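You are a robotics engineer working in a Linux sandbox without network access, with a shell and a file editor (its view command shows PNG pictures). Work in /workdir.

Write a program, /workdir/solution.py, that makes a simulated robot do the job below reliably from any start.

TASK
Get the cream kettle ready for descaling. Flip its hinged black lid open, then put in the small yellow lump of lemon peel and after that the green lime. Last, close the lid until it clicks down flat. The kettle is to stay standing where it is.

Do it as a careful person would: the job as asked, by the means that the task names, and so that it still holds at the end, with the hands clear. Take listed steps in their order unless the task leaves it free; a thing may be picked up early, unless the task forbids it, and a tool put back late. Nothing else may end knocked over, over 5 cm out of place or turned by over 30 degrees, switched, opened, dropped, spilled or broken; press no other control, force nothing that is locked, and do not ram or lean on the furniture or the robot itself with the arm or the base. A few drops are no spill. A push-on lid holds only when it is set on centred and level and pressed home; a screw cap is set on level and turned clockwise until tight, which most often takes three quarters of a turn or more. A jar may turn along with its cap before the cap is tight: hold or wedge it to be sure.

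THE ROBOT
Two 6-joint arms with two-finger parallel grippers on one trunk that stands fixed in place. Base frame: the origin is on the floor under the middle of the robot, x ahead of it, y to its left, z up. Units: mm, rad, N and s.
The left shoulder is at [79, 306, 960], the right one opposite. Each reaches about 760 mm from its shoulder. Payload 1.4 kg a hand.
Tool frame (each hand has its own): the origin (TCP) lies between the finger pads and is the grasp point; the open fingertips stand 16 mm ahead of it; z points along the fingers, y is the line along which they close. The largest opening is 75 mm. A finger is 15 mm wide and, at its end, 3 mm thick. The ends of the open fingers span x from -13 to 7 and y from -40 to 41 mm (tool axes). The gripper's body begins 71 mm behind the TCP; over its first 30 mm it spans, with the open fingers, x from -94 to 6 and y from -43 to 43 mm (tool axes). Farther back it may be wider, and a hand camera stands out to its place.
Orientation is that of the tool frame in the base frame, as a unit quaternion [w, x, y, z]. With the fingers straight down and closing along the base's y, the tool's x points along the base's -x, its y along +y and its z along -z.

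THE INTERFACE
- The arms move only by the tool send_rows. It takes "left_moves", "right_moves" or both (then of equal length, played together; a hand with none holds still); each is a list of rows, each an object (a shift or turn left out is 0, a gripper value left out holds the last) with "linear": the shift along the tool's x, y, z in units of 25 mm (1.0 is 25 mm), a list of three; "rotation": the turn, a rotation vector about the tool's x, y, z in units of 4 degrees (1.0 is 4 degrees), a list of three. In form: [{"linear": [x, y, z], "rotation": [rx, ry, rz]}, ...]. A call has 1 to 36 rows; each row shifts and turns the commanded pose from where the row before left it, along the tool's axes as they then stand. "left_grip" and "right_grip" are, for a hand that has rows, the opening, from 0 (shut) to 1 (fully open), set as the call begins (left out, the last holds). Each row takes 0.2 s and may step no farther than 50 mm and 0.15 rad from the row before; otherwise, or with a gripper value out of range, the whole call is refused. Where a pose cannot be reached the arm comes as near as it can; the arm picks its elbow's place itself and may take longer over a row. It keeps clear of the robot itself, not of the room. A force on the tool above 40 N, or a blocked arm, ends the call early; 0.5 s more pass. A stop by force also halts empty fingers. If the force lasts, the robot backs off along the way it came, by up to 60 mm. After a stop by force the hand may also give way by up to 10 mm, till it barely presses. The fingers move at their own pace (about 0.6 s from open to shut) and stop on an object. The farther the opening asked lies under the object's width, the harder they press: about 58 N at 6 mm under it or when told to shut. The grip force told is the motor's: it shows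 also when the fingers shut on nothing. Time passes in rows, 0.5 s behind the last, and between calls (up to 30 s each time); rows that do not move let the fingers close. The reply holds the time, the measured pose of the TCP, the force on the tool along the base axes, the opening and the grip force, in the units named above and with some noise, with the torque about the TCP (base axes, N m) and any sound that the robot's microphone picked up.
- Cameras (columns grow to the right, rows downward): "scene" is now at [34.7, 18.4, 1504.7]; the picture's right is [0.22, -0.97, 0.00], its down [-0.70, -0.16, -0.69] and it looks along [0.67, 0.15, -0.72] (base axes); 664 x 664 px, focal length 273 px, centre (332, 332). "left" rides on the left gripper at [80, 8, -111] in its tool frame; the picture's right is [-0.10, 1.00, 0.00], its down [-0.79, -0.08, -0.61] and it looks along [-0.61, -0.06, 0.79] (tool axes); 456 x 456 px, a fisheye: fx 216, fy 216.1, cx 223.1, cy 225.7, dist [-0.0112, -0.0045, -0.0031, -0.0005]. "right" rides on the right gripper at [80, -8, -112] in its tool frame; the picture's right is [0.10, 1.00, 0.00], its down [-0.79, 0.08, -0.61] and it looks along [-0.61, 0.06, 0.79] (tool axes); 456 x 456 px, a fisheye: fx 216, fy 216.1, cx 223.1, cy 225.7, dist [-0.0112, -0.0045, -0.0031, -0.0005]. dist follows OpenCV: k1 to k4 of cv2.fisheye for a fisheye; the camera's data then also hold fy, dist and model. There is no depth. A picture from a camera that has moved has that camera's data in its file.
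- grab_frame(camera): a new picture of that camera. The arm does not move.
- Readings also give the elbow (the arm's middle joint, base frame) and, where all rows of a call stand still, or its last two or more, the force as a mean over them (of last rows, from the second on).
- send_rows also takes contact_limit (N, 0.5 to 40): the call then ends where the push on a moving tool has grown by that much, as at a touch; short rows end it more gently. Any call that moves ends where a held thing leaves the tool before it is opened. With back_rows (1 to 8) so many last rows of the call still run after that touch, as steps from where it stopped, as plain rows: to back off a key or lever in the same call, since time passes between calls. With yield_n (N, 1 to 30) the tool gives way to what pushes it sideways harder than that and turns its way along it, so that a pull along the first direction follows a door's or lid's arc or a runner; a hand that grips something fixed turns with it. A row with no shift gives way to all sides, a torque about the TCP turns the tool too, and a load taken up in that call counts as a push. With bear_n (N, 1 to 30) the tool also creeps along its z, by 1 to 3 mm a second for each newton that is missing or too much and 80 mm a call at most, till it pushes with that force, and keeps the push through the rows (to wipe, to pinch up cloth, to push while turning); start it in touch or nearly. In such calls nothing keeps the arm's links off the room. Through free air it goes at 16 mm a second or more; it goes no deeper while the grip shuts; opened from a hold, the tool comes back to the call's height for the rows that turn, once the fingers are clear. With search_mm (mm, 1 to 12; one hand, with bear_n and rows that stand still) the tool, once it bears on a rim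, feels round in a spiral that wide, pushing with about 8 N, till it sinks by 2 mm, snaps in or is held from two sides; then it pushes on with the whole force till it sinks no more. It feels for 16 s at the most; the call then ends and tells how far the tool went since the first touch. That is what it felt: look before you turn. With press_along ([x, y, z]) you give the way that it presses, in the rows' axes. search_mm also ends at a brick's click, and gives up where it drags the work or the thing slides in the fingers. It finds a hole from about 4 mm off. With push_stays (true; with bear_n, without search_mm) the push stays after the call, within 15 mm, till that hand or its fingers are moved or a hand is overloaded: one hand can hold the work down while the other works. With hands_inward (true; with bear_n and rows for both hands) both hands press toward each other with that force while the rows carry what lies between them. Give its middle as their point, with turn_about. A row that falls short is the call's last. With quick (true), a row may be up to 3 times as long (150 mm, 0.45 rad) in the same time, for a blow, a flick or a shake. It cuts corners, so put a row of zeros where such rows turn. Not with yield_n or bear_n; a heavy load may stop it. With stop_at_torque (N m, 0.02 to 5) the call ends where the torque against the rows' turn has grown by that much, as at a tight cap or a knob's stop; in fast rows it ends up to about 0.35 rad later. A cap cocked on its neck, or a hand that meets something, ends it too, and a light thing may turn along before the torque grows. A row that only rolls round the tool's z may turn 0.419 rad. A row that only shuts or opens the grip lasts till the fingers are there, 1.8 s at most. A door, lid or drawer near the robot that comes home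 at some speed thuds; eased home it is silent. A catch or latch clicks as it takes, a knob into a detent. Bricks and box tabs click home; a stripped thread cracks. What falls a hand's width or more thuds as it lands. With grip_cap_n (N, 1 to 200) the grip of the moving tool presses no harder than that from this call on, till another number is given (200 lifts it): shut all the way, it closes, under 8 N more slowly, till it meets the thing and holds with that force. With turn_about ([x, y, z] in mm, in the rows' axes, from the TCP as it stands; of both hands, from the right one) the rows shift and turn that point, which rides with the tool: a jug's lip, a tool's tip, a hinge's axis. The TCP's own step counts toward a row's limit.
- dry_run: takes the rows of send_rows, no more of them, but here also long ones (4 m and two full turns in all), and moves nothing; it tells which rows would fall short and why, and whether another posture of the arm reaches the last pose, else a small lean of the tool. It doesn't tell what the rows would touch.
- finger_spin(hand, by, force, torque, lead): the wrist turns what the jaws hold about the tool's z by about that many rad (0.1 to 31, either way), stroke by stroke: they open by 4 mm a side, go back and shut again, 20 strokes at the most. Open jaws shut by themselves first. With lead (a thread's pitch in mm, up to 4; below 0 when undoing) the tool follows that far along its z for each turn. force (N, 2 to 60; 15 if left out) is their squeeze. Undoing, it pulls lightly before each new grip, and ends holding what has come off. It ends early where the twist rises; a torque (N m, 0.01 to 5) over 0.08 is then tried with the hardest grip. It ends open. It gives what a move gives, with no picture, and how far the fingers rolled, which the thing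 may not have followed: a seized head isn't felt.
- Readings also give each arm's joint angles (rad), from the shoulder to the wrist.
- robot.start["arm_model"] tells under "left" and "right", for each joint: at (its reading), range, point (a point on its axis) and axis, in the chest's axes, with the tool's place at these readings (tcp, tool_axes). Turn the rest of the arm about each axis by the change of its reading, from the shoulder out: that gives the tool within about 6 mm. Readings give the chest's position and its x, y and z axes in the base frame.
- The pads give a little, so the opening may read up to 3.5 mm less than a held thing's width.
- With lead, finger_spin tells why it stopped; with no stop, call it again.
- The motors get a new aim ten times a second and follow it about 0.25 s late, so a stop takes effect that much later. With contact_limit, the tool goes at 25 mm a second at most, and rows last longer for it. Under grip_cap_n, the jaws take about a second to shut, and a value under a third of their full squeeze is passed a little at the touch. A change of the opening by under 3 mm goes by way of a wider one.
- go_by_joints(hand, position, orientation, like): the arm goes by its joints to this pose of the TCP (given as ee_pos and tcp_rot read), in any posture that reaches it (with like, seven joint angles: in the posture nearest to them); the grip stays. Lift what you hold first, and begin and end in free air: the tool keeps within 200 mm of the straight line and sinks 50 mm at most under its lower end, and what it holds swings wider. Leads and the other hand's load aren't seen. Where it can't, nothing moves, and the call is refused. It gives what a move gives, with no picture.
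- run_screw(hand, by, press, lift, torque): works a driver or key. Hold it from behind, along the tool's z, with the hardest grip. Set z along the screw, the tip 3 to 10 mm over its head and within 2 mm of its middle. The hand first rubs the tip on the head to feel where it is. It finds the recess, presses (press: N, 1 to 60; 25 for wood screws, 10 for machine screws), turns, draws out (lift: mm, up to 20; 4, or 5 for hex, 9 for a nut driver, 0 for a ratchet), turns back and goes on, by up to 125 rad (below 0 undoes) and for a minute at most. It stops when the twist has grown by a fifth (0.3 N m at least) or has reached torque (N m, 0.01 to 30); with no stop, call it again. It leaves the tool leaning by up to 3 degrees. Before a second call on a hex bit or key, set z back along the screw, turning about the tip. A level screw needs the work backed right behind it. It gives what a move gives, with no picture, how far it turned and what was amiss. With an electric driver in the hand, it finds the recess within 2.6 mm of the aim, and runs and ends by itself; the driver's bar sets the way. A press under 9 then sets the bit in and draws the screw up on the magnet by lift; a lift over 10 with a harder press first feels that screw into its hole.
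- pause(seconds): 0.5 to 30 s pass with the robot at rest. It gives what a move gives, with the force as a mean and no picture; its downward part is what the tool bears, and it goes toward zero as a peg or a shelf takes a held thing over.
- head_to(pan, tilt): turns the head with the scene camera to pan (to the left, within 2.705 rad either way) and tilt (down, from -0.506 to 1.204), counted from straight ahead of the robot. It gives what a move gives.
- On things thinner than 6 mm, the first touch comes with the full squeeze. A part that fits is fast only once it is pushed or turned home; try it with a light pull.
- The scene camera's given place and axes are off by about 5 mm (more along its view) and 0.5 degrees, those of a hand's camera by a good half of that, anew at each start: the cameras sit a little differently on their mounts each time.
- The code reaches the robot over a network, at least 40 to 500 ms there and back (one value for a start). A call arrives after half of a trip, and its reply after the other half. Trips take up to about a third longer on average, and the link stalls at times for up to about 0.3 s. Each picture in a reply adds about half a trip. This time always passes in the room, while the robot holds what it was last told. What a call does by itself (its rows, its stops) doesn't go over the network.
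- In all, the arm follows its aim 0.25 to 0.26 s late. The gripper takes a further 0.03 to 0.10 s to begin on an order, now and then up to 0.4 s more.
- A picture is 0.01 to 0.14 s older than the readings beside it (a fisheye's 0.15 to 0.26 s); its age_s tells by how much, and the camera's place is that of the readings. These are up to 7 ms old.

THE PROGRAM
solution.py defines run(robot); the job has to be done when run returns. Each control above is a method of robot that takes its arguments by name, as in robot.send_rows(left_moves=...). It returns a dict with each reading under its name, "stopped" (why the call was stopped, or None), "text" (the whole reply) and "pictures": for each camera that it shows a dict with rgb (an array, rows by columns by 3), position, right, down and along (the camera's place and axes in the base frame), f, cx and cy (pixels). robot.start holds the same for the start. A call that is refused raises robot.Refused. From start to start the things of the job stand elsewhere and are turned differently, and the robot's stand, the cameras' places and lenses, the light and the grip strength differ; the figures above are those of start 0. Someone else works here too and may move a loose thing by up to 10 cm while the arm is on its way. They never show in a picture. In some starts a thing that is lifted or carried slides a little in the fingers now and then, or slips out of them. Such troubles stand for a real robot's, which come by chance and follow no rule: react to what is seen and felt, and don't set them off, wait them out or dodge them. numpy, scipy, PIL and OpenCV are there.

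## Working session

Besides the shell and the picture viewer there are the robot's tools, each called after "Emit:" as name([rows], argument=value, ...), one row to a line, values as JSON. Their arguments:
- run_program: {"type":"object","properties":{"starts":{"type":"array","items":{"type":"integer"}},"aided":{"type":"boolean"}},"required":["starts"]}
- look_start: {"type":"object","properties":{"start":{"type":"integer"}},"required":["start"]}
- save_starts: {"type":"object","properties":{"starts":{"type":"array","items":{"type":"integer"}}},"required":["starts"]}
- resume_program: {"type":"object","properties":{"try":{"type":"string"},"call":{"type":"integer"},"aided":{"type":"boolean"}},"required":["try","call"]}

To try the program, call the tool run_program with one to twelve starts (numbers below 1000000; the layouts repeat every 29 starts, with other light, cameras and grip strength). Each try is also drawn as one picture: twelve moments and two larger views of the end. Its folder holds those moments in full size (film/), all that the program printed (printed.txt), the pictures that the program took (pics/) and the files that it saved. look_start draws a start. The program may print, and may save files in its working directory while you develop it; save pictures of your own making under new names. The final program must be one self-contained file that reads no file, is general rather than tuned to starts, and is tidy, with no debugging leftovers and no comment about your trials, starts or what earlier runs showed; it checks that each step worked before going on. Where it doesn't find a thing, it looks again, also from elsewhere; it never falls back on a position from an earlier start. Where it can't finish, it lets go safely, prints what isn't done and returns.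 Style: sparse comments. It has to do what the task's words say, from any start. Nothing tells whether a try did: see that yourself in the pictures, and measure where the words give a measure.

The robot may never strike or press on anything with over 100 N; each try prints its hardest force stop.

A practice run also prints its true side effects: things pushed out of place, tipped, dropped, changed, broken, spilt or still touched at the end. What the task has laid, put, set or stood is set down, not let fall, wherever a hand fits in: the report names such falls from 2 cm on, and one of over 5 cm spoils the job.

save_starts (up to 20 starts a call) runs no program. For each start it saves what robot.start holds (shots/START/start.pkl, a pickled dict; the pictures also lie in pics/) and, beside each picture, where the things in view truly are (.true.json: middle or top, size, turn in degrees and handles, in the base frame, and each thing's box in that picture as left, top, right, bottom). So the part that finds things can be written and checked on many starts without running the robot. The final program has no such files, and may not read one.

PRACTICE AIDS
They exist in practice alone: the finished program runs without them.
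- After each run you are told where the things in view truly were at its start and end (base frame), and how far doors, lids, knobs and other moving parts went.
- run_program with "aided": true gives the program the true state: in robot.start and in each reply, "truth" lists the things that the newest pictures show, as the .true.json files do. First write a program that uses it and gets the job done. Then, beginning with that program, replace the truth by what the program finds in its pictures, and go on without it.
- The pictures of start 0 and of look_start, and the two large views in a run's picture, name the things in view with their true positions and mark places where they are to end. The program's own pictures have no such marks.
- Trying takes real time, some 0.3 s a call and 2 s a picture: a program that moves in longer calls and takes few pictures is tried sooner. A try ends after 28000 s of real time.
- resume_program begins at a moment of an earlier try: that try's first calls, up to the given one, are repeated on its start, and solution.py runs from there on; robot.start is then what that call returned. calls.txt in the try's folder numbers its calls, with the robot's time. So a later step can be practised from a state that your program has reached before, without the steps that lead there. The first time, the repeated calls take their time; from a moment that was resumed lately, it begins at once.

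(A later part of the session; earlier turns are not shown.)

```bash
cd /workdir && cat src/b2_things.py src/c_plan.py
```

```text
# ---------------------------------------------------------------- seeing the small things

PEEL, LIME, CARROT = "lemon peel", "lime", "carrot end"
SIZES = {PEEL: (32.0, 32.0, 22.0), LIME: (59.0, 48.0, 46.0), CARROT: (32.0, 32.0, 22.0)}
# A thing's place is the middle of its outline, this high over the counter.
WAIST = {PEEL: 7.5, LIME: 23.0, CARROT: 7.5}
GREEN_TO_RED = {PEEL: 0.89, LIME: 1.22, CARROT: 0.56}
SPINNER_TOP = COUNTER + 150


class Thing:
    def __init__(self, name, centre, yaw=0.0):
        self.name, self.size, self.centre, self.yaw = name, np.array(SIZES[name]), np.asarray(centre, float), yaw


class Blob:
    """A patch of orange, yellow or lime green, taken for an ellipse."""

    def __init__(self, picture, outline, colour):
        self.eye = picture.position
        rays = picture.rays(outline)
        ahead = unit(rays.mean(0))
        across = unit(np.cross(ahead, UP + [1e-3, 0, 0]))
        plane = np.array([across, np.cross(ahead, across)])
        m = cv2.moments((1000 * rays @ plane.T / (rays @ ahead)[:, None]).astype(np.float32))
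        area = max(m["m00"], 1e-6)
        squares, ways = np.linalg.eigh(np.array([[m["mu20"], m["mu11"]], [m["mu11"], m["mu02"]]]) / area)
        self.minor, self.major = np.arctan(np.maximum(np.sqrt(np.abs(squares)) / 500, 1e-4))
        self.width = np.ptp(np.arcsin(rays @ across)) / 2
        self.ray = unit(ahead + np.array([m["m10"], m["m01"]]) / area / 1000 @ plane)
        lengthwise = np.cross(np.cross(ways[:, 1] @ plane, self.ray), UP)
        self.yaw = np.arctan2(lengthwise[1], lengthwise[0])

        surround = sample(picture.balanced, outline + 3.5 * unit(outline - outline.mean(0)))
        light = (surround.mean(-1) > 0.35 * picture.white) & (surround.min(-1) > 0.6 * surround.max(-1))
        self.on_light = light.mean()
        red, green, blue = colour / (np.median(surround[light], 0) if self.on_light > 0.3 else 1)
        self.green_to_red, self.vividness = green / red, 1 - blue / max(red, green)

    def distance(self, name):
        return 23.5 / np.sin(self.minor) if name == LIME else 15.3 / np.sin(self.width)

    def by_size(self, name):
        return self.eye + self.ray * self.distance(name)

    def on_counter(self, name):
        return self.eye + self.ray * (COUNTER + WAIST[name] - self.eye[2]) / min(self.ray[2], -1e-3)

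    def doubt(self, name, centre):
        """How ill the patch suits that thing at that place. Strong light pales a colour and evens its red and green."""
        paled = np.clip((0.62 - self.vividness) / 0.3, 0, 1)
        expected = GREEN_TO_RED[name] + paled * (1.05 - GREEN_TO_RED[name]) * (0.4 if name == CARROT else 0.8)
        scale = np.log(norm(centre - self.eye) / self.distance(name))
        return ((np.log(self.green_to_red / expected) / (0.07 + 0.05 * paled)) ** 2 + (scale / (0.13 if scale > 0 else 0.22)) ** 2
                + (max(self.major / self.minor - 1.35, 0) / 0.5) ** 2 + 2 * paled + (max(0.25 - self.vividness, 0) / 0.02) ** 2)


def find_blobs(picture):
    smooth = cv2.GaussianBlur(picture.balanced, (0, 0), 0.6)
    red, green, blue = np.moveaxis(smooth, -1, 0)
    bright = np.maximum(red, green)
    chroma = bright - blue
    warm = (np.minimum(red, green) - blue > 0.1 * bright) & (bright > 0.12 * picture.white)
    blobs = []
    for level, orange in itertools.product((0.5, 0.38, 0.25), (False, True)):
        core = (warm & (chroma > level * bright) & ((green < 0.72 * red) == orange)).astype(np.uint8)
        core = cv2.morphologyEx(cv2.morphologyEx(core, cv2.MORPH_OPEN, np.ones((2, 2)), anchor=(0, 0)), cv2.MORPH_CLOSE, np.ones((3, 3)))
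        _, labels, stats, _ = cv2.connectedComponentsWithStats(core)
        for label in np.flatnonzero((stats[1:, 4] >= 14) & (stats[1:, 2:4].max(1) < 150)) + 1:
            x, y, w, h, _ = stats[label]
            corner = np.maximum([x - 6, y - 6], 0)
            window = np.s_[corner[1]:y + h + 6, corner[0]:x + w + 6]
            patch = labels[window] == label
            near = cv2.dilate(patch.astype(np.uint8), np.ones((7, 7)))
            ground = np.clip(np.median(chroma[window][near == 0]) if (near == 0).any() else 0, 4, 40)
            # The edge lies where the colour has fallen by half; it is found to a quarter of a pixel.
            over = (chroma[window] - (cv2.dilate(chroma[window], np.ones((7, 7))) + ground) / 2 - 2) * near - (1.0 - near)
            fine = cv2.resize(over.astype(np.float32), None, fx=4, fy=4, interpolation=cv2.INTER_LINEAR) > 0
            contours, _ = cv2.findContours(fine.astype(np.uint8), cv2.RETR_EXTERNAL, cv2.CHAIN_APPROX_SIMPLE)
            if contours:
                contour = max(contours, key=cv2.contourArea)
                hull = cv2.convexHull(contour)
                if len(hull) >= 6 and cv2.contourArea(contour) > 0.7 * cv2.contourArea(hull) > 150:
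                    blobs.append(Blob(picture, corner + (hull[:, 0] - 1.5) / 4, np.median(smooth[window][patch], 0)))
    return blobs


def find_things(picture):
    """The small things that lie on the counter, by name."""
    best = {}
    for blob in find_blobs(picture):
        doubt, name = min((blob.doubt(name, blob.on_counter(name)) + 8 * max(0.8 - blob.on_light, 0), name) for name in SIZES)
        centre = blob.on_counter(name)
        if blob.on_light > 0.3 and 230 < centre[0] < 950 and abs(centre[1]) < 650 and doubt < best.get(name, [9])[0]:
            best[name] = doubt, Thing(name, centre, blob.yaw)
            best[name][1].doubt = doubt  #DEV
    return {name: thing for name, (_, thing) in best.items()}


def find_posts(picture):
    """The salad spinner, known by its green lid, as a post (x, y, radius, top) to keep clear of."""
    red, green, blue = np.moveaxis(picture.balanced, -1, 0)
    lid = ((green > 1.3 * red) & (green > 1.3 * blue) & (green > 0.2 * picture.white) & (blue > 0.55 * red)).astype(np.uint8)
    contours, _ = cv2.findContours(cv2.morphologyEx(lid, cv2.MORPH_OPEN, np.ones((3, 3))), cv2.RETR_EXTERNAL, cv2.CHAIN_APPROX_SIMPLE)
    posts = []
    for contour in contours:
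        (x, y), radius = cv2.minEnclosingCircle(picture.on_level(contour[:, 0], SPINNER_TOP - 10)[:, :2].astype(np.float32))
        if 105 < radius < 200 and np.hypot(x, y) < 1300:
            posts.append((x, y, radius, SPINNER_TOP + 40))
    return posts
# ---------------------------------------------------------------- the arm's geometry

SIDES = {"left": 1, "right": -1}
UPPER_ARM, FOREARM, FOREARM_BEND, WRIST_LINK = 264.0, np.hypot(245, 60), np.arctan2(60, 245), 74.0
WRIST_TO_TCP = np.array([44.0, 0.0, 166.3])
STRETCH = UPPER_ARM + FOREARM
# Joints: base, shoulder, elbow, wrist pitch, wrist yaw, roll. The yaw stays short of the wrist's singularity.
LOW = np.array([-1.7, -1.2, 0.0, -1.53, -1.40, -2.05])
HIGH = np.array([1.7, 2.05, 2.9, 1.53, 1.40, 2.05])
LEVEL = np.array([[0.0, 0.0, 1.0], [0.0, 1.0, 0.0], [-1.0, 0.0, 0.0]])
FULL_OPENING = 75.0
TIPS = 8


def aim(heading, pitch, roll=0.0):
    """Tool axes for fingers that point along a heading, pitched down, and close level unless rolled."""
    return about(2, heading) @ about(1, pitch) @ LEVEL @ about(2, roll)


def root(side):
    return np.array([60.0, 300.0 * SIDES[side], 960.0])


def forward(side, q):
    """The TCP, the tool's axes, and the points along the arm that its links are modelled round."""
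    base = about(2, q[..., 0])

    def link(length, angle):
        return length * (base[..., 0] * np.sin(angle)[..., None] + UP * np.cos(angle)[..., None])

    pitch = q[..., 1] + q[..., 2] + q[..., 3]
    elbow = root(side) + 20 * base[..., 0] + link(UPPER_ARM, q[..., 1])
    wrist = elbow + link(FOREARM, q[..., 1] + q[..., 2] - FOREARM_BEND)
    hub = wrist + link(WRIST_LINK, pitch)
    axes = base @ about(1, pitch - np.pi / 2) @ about(2, q[..., 4]) @ LEVEL @ about(2, q[..., 5])
    links = [elbow + (wrist - elbow) * t for t in (0, 0.25, 0.5, 0.75, 1)] + [hub + link(65, pitch - np.pi / 2)]
    return hub + apply(axes, WRIST_TO_TCP), axes, np.stack(links, -2)


def inverse(side, p, axes):
    """Joint angles, and the room left to the nearest limit (rad; 100 mm short of full stretch count as 1)."""
    hub = p - apply(axes, WRIST_TO_TCP) - root(side)
    heading = np.arctan2(hub[..., 1], hub[..., 0])
    local = about(2, -heading) @ axes
    yaw = np.arcsin(np.clip(local[..., 1, 2], -1, 1))
    pitch = (np.arctan2(local[..., 0, 2], local[..., 2, 2]) + 1) % (2 * np.pi) - 1
    roll = np.arctan2(local[..., 1, 0], local[..., 1, 1])
    out = norm(hub[..., :2]) - 20 - WRIST_LINK * np.sin(pitch)
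    up = hub[..., 2] - WRIST_LINK * np.cos(pitch)
    span = np.hypot(out, up)
    bend = np.arccos(np.clip((span ** 2 - UPPER_ARM ** 2 - FOREARM ** 2) / (2 * UPPER_ARM * FOREARM), -1, 1))
    shoulder = np.arctan2(out, up) - np.arctan2(FOREARM * np.sin(bend), UPPER_ARM + FOREARM * np.cos(bend))
    elbow = bend + FOREARM_BEND
    q = np.stack([heading, shoulder, elbow, pitch - shoulder - elbow, yaw, roll], -1)
    return q, np.minimum(np.minimum(q - LOW, HIGH - q).min(-1), np.minimum(STRETCH - span, norm(hub[..., :2]) - 70) / 100)


def within_reach(side, p, axes):
    """The same poses, but for those that the arm can't take: they become the nearest in its joints."""
    q, slack = inverse(side, p, axes)
    straightest = FOREARM_BEND + np.arccos(((STRETCH - 2) ** 2 - UPPER_ARM ** 2 - FOREARM ** 2) / (2 * UPPER_ARM * FOREARM))
    q += np.maximum(straightest - q[..., 2:3], 0) * [0, -0.49, 1, -0.51, 0, 0]
    places, turned, _ = forward(side, q.clip(LOW + 0.01, HIGH - 0.01))
    return np.where((slack < 0.01)[:, None], places, p), np.where((slack < 0.01)[:, None, None], turned, axes)


def hand_balls(side, opening):
    """Balls (x, y, z, radius) in the tool frame: the fingertips first, the camera last."""
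    finger = [(4, 1.5, 13, 3), (-5, 1.5, 13, 3), (3.5, 3, 3, 4), (-12, 3, 3, 4), (2, 5, -10, 6), (-22, 5, -10, 6),
              (0, 8, -25, 8.5), (-16, 8, -25, 8.5), (-32, 8, -25, 8.5), (-2, 11, -42, 11), (-26, 11, -42, 11),
              (-50, 11, -42, 11), (1, 19, -56, 10), (-25, 19, -56, 10), (-50, 19, -56, 10), (-72, 19, -56, 10)]
    balls = [(x, s * (opening / 2 + y), z, r) for x, y, z, r in finger for s in (1, -1)]
    balls += [(x, y, -66, 13) for x in (-4, -44, -82) for y in (-33, 0, 33)]
    balls += [(-44, 0, z, 33) for z in (-100, -135, -170)]
    balls += [(x, SIDES[side] * x / 10, -111, 7) for x in (0, 16, 32, 48, 64)] + [(84, SIDES[side] * 8, -113, 14)]
    return np.array(balls, float)


def arm_balls(side, q, opening, load=None):
    """Centres and radii of balls that fill the hand, the forearm and what the hand carries."""
    p, axes, links = forward(side, q)
    hand = hand_balls(side, opening)
    if load is not None:
        hand = np.vstack([hand, load])
    centres = p[..., None, :] + hand[:, :3] @ np.swapaxes(axes, -1, -2)
    return np.concatenate([centres, links], -2), np.concatenate([hand[:, 3], [45, 40, 38, 38, 45, 45]])


# ---------------------------------------------------------------- what is in the way

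def to_segment(points, a, b):
    a, b = np.asarray(a, float), np.asarray(b, float)
    t = np.clip((points - a) @ (b - a) / np.sum((b - a) ** 2), 0, 1)
    return norm(points - a - t[..., None] * (b - a))


def to_solid(sideways, upward):
    return np.hypot(np.maximum(sideways, 0), np.maximum(upward, 0)) + np.minimum(np.maximum(sideways, upward), 0)


def to_kettle(own, lid, knob=True):
    """Distance from points in the kettle's frame; lid is an angle for each set of points, or None for no lid."""
    gaps = [to_solid(norm(own[..., :2]) - wall_at(own[..., 2]), own[..., 2] - RIM), to_segment(own, [-52, 0, 165], [-70, 0, 190]) - 10,
            to_segment(own, *SWITCH) - 20]
    gaps += [to_segment(own, HANDLE[i], HANDLE[j]) - HANDLE_RADIUS - 2 for i, j in ((0, 3), (3, 5), (5, 9), (9, 12))]
    if lid is not None:
        shut = HINGE + (own - HINGE) @ about(1, lid)
        out = norm(shut[..., :2])
        top = 211.5 - 8 * np.minimum(out / 58, 1) ** 2
        gaps.append(to_solid(np.maximum(out - 59, -42 - shut[..., 0]), np.maximum(shut[..., 2] - top, 193.5 - shut[..., 2])))
        if knob:
            gaps.append(norm(shut - KNOB + [0, 0, 2]) - 12)
    return np.minimum.reduce(gaps)


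class Room:
    def __init__(self):
        self.kettle = None
        self.things = {}
        self.posts = []
        self.arms = {}

    def gaps(self, side, q, opening, load=None, lid="as is", knob=True, skip=None, other=True):
        """Free distance round each ball of an arm in the postures q, the counter aside."""
        centres, radii = arm_balls(side, q, opening, load)
        gaps = np.full(centres.shape[:-1], 300.0)
        if self.kettle is not None:
            lid = self.kettle.lid if isinstance(lid, str) else lid
            gaps = np.minimum(gaps, to_kettle(self.kettle.to_own(centres), lid, knob))
        for name, thing in self.things.items():
            if name != skip:
                gaps = np.minimum(gaps, norm(centres - thing.centre) - thing.size[0] / 2)
        for x, y, radius, top in self.posts:
            gaps = np.minimum(gaps, to_solid(norm(centres[..., :2] - [x, y]) - radius, centres[..., 2] - top))
        gaps = np.minimum(gaps, norm(centres[..., :2]) - 110)
        for arm in self.arms.values():
            if other and arm.side != side and not arm.parked:
                gaps = np.minimum(gaps, to_balls(centres, *arm.balls()))
        return gaps - radii, centres[..., 2] - radii - COUNTER

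    def gap(self, *args, **options):
        return np.minimum(*self.gaps(*args, **options))


def to_balls(points, centres, radii):
    squares = np.sum(points ** 2, -1)[..., None] + np.sum(centres ** 2, -1) - 2 * points @ centres.T
    return (np.sqrt(np.maximum(squares, 0)) - radii).min(-1)


def strain(slack, gap):
    """The cost of coming near a joint's limit or an obstacle."""
    return 6 * np.exp(-np.maximum(slack, -0.3) / 0.07) + 8 * np.exp(-np.maximum(gap, -30) / 7)


class Plan:
    def __init__(self, cost=np.inf, **parts):
        self.cost = cost
        self.__dict__.update(parts)


def cheapest(plans):
    return min(list(plans) + [Plan()], key=lambda plan: plan.cost)


def rank(side, p, axes, cost, gap_of, least_slack=0.03, least_gap=2.0, limit=np.inf):
    """Adds the strain to the cost of each sequence of poses; it is infinite where the arm can't go."""
    q, slack = inverse(side, p, axes)
    slack = slack.min(1)
    rough = np.where(slack > least_slack, cost + strain(slack, 300.0), np.inf)
    total = np.full(len(cost), np.inf)
    order = np.argsort(rough)
    for rows in np.array_split(order, len(order) // 250 + 1):
        rows = rows[rough[rows] < min(total.min(), limit)]
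        if len(rows) == 0:
            break
        gap = gap_of(q[rows])
        total[rows] = np.where(gap > least_gap, cost[rows] + strain(slack[rows], gap), np.inf)
    return total


def plan_route(room, side, start, end, opening, load):
    """Postures from start to end that keep clear of everything, or None."""
    rng = np.random.default_rng(0)
    ends = room.gap(side, np.array([start, end]), opening, load).min(-1)
    tucked = np.array([0, -0.45, 1.5, 0.9, 0, 0])
    for count, corners in ((1, 0), (120, 1), (240, 2)):
        share = np.linspace(0, 1, corners + 2)[:, None]
        way = np.tile(start + (end - start) * share, (count, 1, 1))
        if corners:
            inner = way[:, 1:-1]
            inner[..., 1:4] += (tucked[1:4] - inner[..., 1:4]) * rng.uniform(0, 1, (count, corners, 1))
            inner += rng.normal(size=inner.shape) * [0.2, 0.15, 0.25, 0.25, 0.2, 0.2]
            way[:, 1:-1] = inner.clip(LOW + [0, 0, 0.7, 0.1, 0.1, 0.1], HIGH - 0.1)
        steps = np.linspace(0, 1, 40 // (corners + 1), endpoint=False)[:, None]
        q = np.concatenate([way[:, [i]] + (way[:, [i + 1]] - way[:, [i]]) * steps for i in range(corners + 1)]
                           + [way[:, -1:]], 1)
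        p, axes, _ = forward(side, q)
        slack = inverse(side, p, axes)[1]
        gap = np.concatenate([room.gap(side, part, opening, load).min(-1) for part in np.array_split(q, count // 30 + 1)])
        wanted = np.minimum(np.minimum(ends[0] - 4 + 0.15 * norm(p - p[:, :1]), ends[1] - 4 + 0.15 * norm(p - p[:, -1:])), 40)
        lack = (wanted - gap).max(1)
        cost = norm(np.diff(way, axis=1)).sum(1) + 0.15 * np.maximum(lack, 0)
        safe = (lack <= 0) if corners < 2 else gap.min(1) > min(ends.min() - 4, 12)
        safe &= slack.min(1) > min(slack[0, 0], slack[0, -1], 0.05) - 0.02
        if safe.any():
            return way[np.argmin(np.where(safe, cost, np.inf))]
    return None


def plan_escape(room, side, p, axes, opening, load):
    """A short straight move, backward or upward, that takes the hand clear of what it is near."""
    ways = np.array([-70 * axes[:, 2] + 20 * UP, 60 * UP - 30 * axes[:, 2], -60 * axes[:, 2], 40 * UP, -35 * axes[:, 2], 0 * UP])
    places = p + ways[:, None] * np.array([0.25, 0.5, 0.75, 1])[:, None]
    q, slack = inverse(side, places, np.broadcast_to(axes, places.shape + (3,)))
    gap = room.gap(side, q, opening, load).min(-1).clip(None, 30)
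    return places[np.argmax(np.where(slack.min(1) > 0, gap.sum(1) + 3 * gap.min(1), -1e3 - norm(ways))), -1], axes


# ---------------------------------------------------------------- plans for the lid

KNOB_IN_HAND = np.array([1.0, 0.0, 7.0])
KNOB_OPENING = 52.0
BACK_OFF = np.array([-18.0, 0.0, -65.0])
PUSH_TIP = np.array([-4.0, 0.0, 16.0])


def knob_poses(kettle, heading, first, last, end, angles):
    """Hand poses that hold the knob at these lid angles; the hand's pitch to the lid goes from first to last."""
    heading, first, last = (np.asarray(v, float)[..., None] for v in (heading, first, last))
    angles = np.asarray(angles, float)
    axes = kettle.axes @ about(1, angles) @ aim(heading, first + (last - first) * np.clip(angles / end, 0, 1))
    return kettle.to_base(swung(KNOB, angles)) - apply(axes, KNOB_IN_HAND), axes


def plan_knob(room, side, end, headings=np.arange(0, 360, 7.5)):
    """A hold on the knob that turns the lid between shut and the angle end."""
    heading, first, change = grid(np.asarray(headings) * DEG, np.arange(10, 46, 5) * DEG,
                                  np.array([-40, -30, -20, -10, 0, 15, 30, 45, 60, 75]) * DEG)
    heading, first, last = (v[first + change > -1e-6] for v in (heading, first, first + change))
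    angles = np.array([0, 0.3, 0.65, 1.03, 0, 1]) * end
    p, axes = knob_poses(room.kettle, heading, first, last, end, angles)
    p[:, 4:] += apply(axes[:, 4:], BACK_OFF)

    def gap_of(q):
        gap = room.gap(side, q, KNOB_OPENING, lid=angles, knob=False, other=False)
        return gap[..., 22:].min((1, 2))

    cost = rank(side, p, axes, 1.5 * np.abs(last - first) + 2 * (first - 25 * DEG) ** 2, gap_of)
    best = np.argmin(cost)
    return Plan(cost[best], side=side, hold=(heading[best], first[best], last[best], end))


def under_lid(angles, sideways=0.0):
    """The place on the lid's underside that a fingertip pushes or carries, in the kettle's frame."""
    reach = np.interp(angles, [25 * DEG, 45 * DEG], [86, 72])
    return swung(np.stack(np.broadcast_arrays(HINGE[0] - reach, sideways, 194), -1), angles)


def push_poses(kettle, axes, sideways, angles):
    axes = np.repeat((kettle.axes @ axes)[..., None, :, :], len(angles), -3)
    return kettle.to_base(under_lid(np.asarray(angles, float), sideways)) - apply(axes, PUSH_TIP), axes


def plan_two_hands(room, lifter):
    """One hand lifts the lid half by its knob; the other then pushes it up from below."""
    pusher, sign = ("right", -1) if lifter == "left" else ("left", 1)
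    heading, pitch, roll = grid(np.arange(-75, 26, 10) * sign * DEG, np.arange(-5, 26, 5) * DEG, np.arange(-80, 81, 20) * DEG)
    turned = aim(heading, pitch, roll)
    plan = Plan()
    for handover, lift_heading in itertools.product(np.array([42, 36, 30, 27, 24]) * DEG, range(15, 91, 15)):
        lift = plan_knob(room, lifter, handover, [sign * lift_heading])
        lift.cost += 4 * (42 * DEG - handover)
        if lift.cost >= min(plan.cost, 9):
            continue
        p, axes = knob_poses(room.kettle, *lift.hold, [handover] * 2)
        p[1] += axes[1] @ BACK_OFF
        centres, radii = arm_balls(lifter, inverse(lifter, p, axes)[0], KNOB_OPENING)
        centres, radii = centres.reshape(-1, 3), np.tile(radii, 2)
        entry = max(handover - 14 * DEG, 0.58 * handover)
        angles = np.array([entry, entry, handover - 3 * DEG, 62 * DEG, 86 * DEG])
        p, axes = push_poses(room.kettle, turned, sign * 12, angles)
        p[:, 0] -= 75 * axes[:, 0, :, 2]

        def gap_of(q):
            free = room.gap(pusher, q, 0, lid=None, other=False).min((1, 2))
            lid = room.gap(pusher, q, 0, lid=np.maximum(angles, handover), other=False)
            balls, sizes = arm_balls(pusher, q[:, :3], 0)
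            apart = (to_balls(balls, centres, radii) - sizes)[..., 12:].min((1, 2))
            return np.minimum.reduce([free + 3, lid[:, :2].min((1, 2)) + 3, lid[..., 18:].min((1, 2)) + 8, apart - 12])

        cost = rank(pusher, p, axes, lift.cost + 0.3 * np.abs(roll) + 0.3 * np.abs(heading), gap_of, limit=plan.cost)
        best = np.argmin(cost)
        plan = cheapest([plan, Plan(cost[best], lift=lift, side=pusher, axes=turned[best], sideways=sign * 12, entry=entry)])
    return plan


def hook_poses(kettle, heading, pitch):
    """The open fingers go round the standing lid's side edge; the far one tips it, the near one lets it down."""
    heading, pitch = np.broadcast_arrays(heading, pitch)
    axes = aim(heading, pitch)
    ahead, sign = axes[..., 2], np.sign(heading)[..., None]
    inward = axes[..., 1] * sign
    edge = swung([0, 0, 202], kettle.lid) - sign * [0, 58, 0]
    depth = np.minimum(FULL_OPENING * np.tan(np.abs(heading)) - 24 / np.cos(heading), 42)[..., None]
    round_edge = edge + inward * (FULL_OPENING / 2 - 10) + ahead * (depth - 16)
    near_tip = inward * FULL_OPENING / 2 + ahead * 16 - 7 * axes[..., 0]
    level = [1, 0, 1]
    way = [round_edge - 85 * ahead, round_edge, round_edge - [38, 0, 0]]
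    way += [(under_lid(a * DEG) - near_tip) * level + round_edge * [0, 1, 0] for a in (44, 34, 25)]
    way += [way[-1] - [28, 0, 0] - 45 * ahead * [1, 1, 0]]
    return kettle.to_base(np.stack(way, -2)), np.repeat((kettle.axes @ axes)[..., None, :, :], len(way), -3)


def plan_hook(room, side):
    heading, pitch = grid(np.array([-60, -55, -50, -45, -40, 40, 45, 50, 55, 60]) * DEG, np.array([3, 8, 13]) * DEG)
    p, axes = hook_poses(room.kettle, heading, pitch)

    def gap_of(q):
        return room.gap(side, q, FULL_OPENING, lid=None, other=False).min((1, 2))

    cost = rank(side, p, axes, 2 * np.abs(np.abs(heading) - 50 * DEG), gap_of)
    best = np.argmin(cost)
    return Plan(cost[best], side=side, hook=(heading[best], pitch[best]))


def plan_press(room, side):
    """Shut fingers that come down on the knob."""
    heading, pitch = grid(np.arange(-80, 81, 10) * DEG, np.arange(10, 46, 5) * DEG)
    axes = np.repeat(aim(heading, pitch)[:, None], 2, 1)
    p = room.kettle.to_base(KNOB + [[0, 0, 45], [0, 0, 4]]) - apply(axes, [7, 0, 13])

    def gap_of(q):
        return room.gap(side, q, 10, lid=0.0, knob=False, other=False)[..., 22:].min((1, 2))

    cost = rank(side, p, axes, (pitch - 25 * DEG) ** 2, gap_of)
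    best = np.argmin(cost)
    return Plan(cost[best], side=side, p=p[best], axes=axes[best, 0])


# ---------------------------------------------------------------- plans for the fruit

# Where between the pads a fruit is best held (tool frame). The peel is a dome and is safe only by its foot.
HOLDS = {PEEL: np.array([[3.5, 0, 11.5]]), LIME: np.array([[-1.0, 0, 3], [0, 0, 9]])}


def grasp_point(thing, axes, held, opening):
    """The TCP that has the fruit between the pads, raised as far as the fingertips must clear the counter."""
    p = thing.centre - apply(axes, held)
    corners = np.array([(x, way * (opening / 2 + 2), 15.5) for x in (7.5, -7.5) for way in (1, -1)])
    lowest = (axes[..., 2, :] @ corners.T).min(-1) + p[..., 2]
    return p + UP * np.maximum(COUNTER + 1.2 - lowest, 0)[..., None]


def hover_over(p, axes):
    return p - 60 * axes[..., 2] + 12 * UP


def plan_pick(room, side, name):
    thing = room.things[name]
    toward = np.arctan2(*(thing.centre - root(side))[1::-1])
    plans = []
    for tight, held in itertools.product((False, True), HOLDS[name]):
        opening = min(thing.size[0] + (9 if tight else 20), FULL_OPENING)
        heading, pitch, roll = grid(toward + np.array([-75, -60, -45, -30, -20, -10, 0, 10, 20, 30, 45, 60, 75]) * DEG,
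                                    np.array([21, 24, 27, 30, 33, 36, 39, 42, 46, 50, 56, 62, 70, 80]) * DEG,
                                    np.array([-60, -45, -35, -25, -15, -8, 0, 8, 15, 25, 35, 45, 60]) * DEG)
        axes = aim(heading, pitch, roll)
        p = grasp_point(thing, axes, held, opening)
        raised = (p + axes @ held - thing.centre)[:, 2]
        closing = axes[:, :, 1]
        lengthwise = (closing[:, :2] @ [np.cos(thing.yaw), np.sin(thing.yaw)]) ** 2 * (name == LIME)
        cost = ((20 if name == PEEL else 6) * closing[:, 2] ** 2 + 0.5 * lengthwise + 0.8 * (pitch - 62 * DEG) ** 2
                + 0.2 * (heading - toward) ** 2 + 0.06 * raised ** 2 + 0.6 * tight + 0.5 * (held[2] > HOLDS[name][0, 2]))
        cost[raised > 6] = np.inf

        def gap_of(q):
            free, above = room.gaps(side, q, opening, skip=name, other=False)
            return np.minimum(free.min((1, 2)), above[..., 22:].min((1, 2)) + 2)

        way = np.stack([p, (p + hover_over(p, axes)) / 2, hover_over(p, axes)], 1)
        cost = rank(side, way, np.repeat(axes[:, None], 3, 1), cost, gap_of, least_slack=0.04)
        best = np.argmin(cost)
        plans.append(Plan(cost[best], side=side, axes=axes[best], held=held, opening=opening))
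    return cheapest(plans)


def drop_poses(kettle, place, axes, held):
    """The way in: beside the mouth, over it and down to the place (kettle frame) where the fruit is let go."""
    end = kettle.to_base(place) - apply(axes, held)
    over = end + UP * np.maximum(RIM + 50 - place[..., 2:], 0)
    back = unit(axes[..., 2] * [1, 1, 0])
    way = np.stack([over - 100 * back + 10 * UP, over - 50 * back + 5 * UP, over, end], -2)
    return way, np.repeat(axes[..., None, :, :], 4, -3)


def plan_drop(room, side, load, width):
    """How to hold the fruit (load: its place in the hand and its radius) as low over the mouth as the hand gets."""
    toward = np.arctan2(*(room.kettle.foot - root(side))[1::-1])
    heading, pitch, roll, spot = grid(toward + np.arange(-78, 79, 6) * DEG, np.array([-10, 0, 8, 16, 24, 32, 40, 48]) * DEG,
                                      np.array([-60, -45, -30, -15, 0, 15, 30, 45, 60]) * DEG, range(5))
    spots = np.array([[-4, 0], [-12, 0], [-20, 0], [-14, 14], [-14, -14]], float)[spot.astype(int)]
    axes = aim(heading, pitch, roll)
    opening = min(width + 11, FULL_OPENING)

    def gap_of(q):
        gap = room.gap(side, q, opening, other=False).min((1, 2))
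        return np.minimum(gap, room.gap(side, q[:, :3], 0, load=load, other=False)[..., -7].min(1))

    plan = Plan()
    for height in (14, 24, 36, 50, 70, 90, 110, 122, 135):
        place = np.column_stack([spots, np.full(len(spots), RIM + height)])
        cost = height / 45 + 2.5 * roll ** 2 + norm(spots) ** 2 * (1 + height / 50) * load[3] / 27000
        cost = rank(side, *drop_poses(room.kettle, place, axes, load[:3]), cost, gap_of, limit=plan.cost)
        best = np.argmin(cost)
        plan = cheapest([plan, Plan(cost[best], side=side, place=place[best], axes=axes[best], opening=opening)])
    return plan


def plan_views(room, side):
    """Poses from which a hand's camera sees the counter beside and behind the kettle."""
    views = []
    for ahead, aside, heading in ((-60, 230, -15), (60, 210, -40)):
        x, y, z, pitch = grid([0, -40, -80, -120], [0, 50, 100], [110, 150, 190], np.array([35, 45, 55]) * DEG)
        p = room.kettle.foot + np.stack([ahead + x, (aside + y) * SIDES[side], z], -1)
        axes = aim(heading * DEG * SIDES[side], pitch)
        cost = rank(side, p[:, None], axes[:, None], (y - x - z) / 100 - pitch,
                    lambda q: room.gap(side, q, FULL_OPENING, other=False).min((1, 2)) - 25)
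        if cost.min() < np.inf:
            views.append((p[np.argmin(cost)], axes[np.argmin(cost)]))
    return views
```

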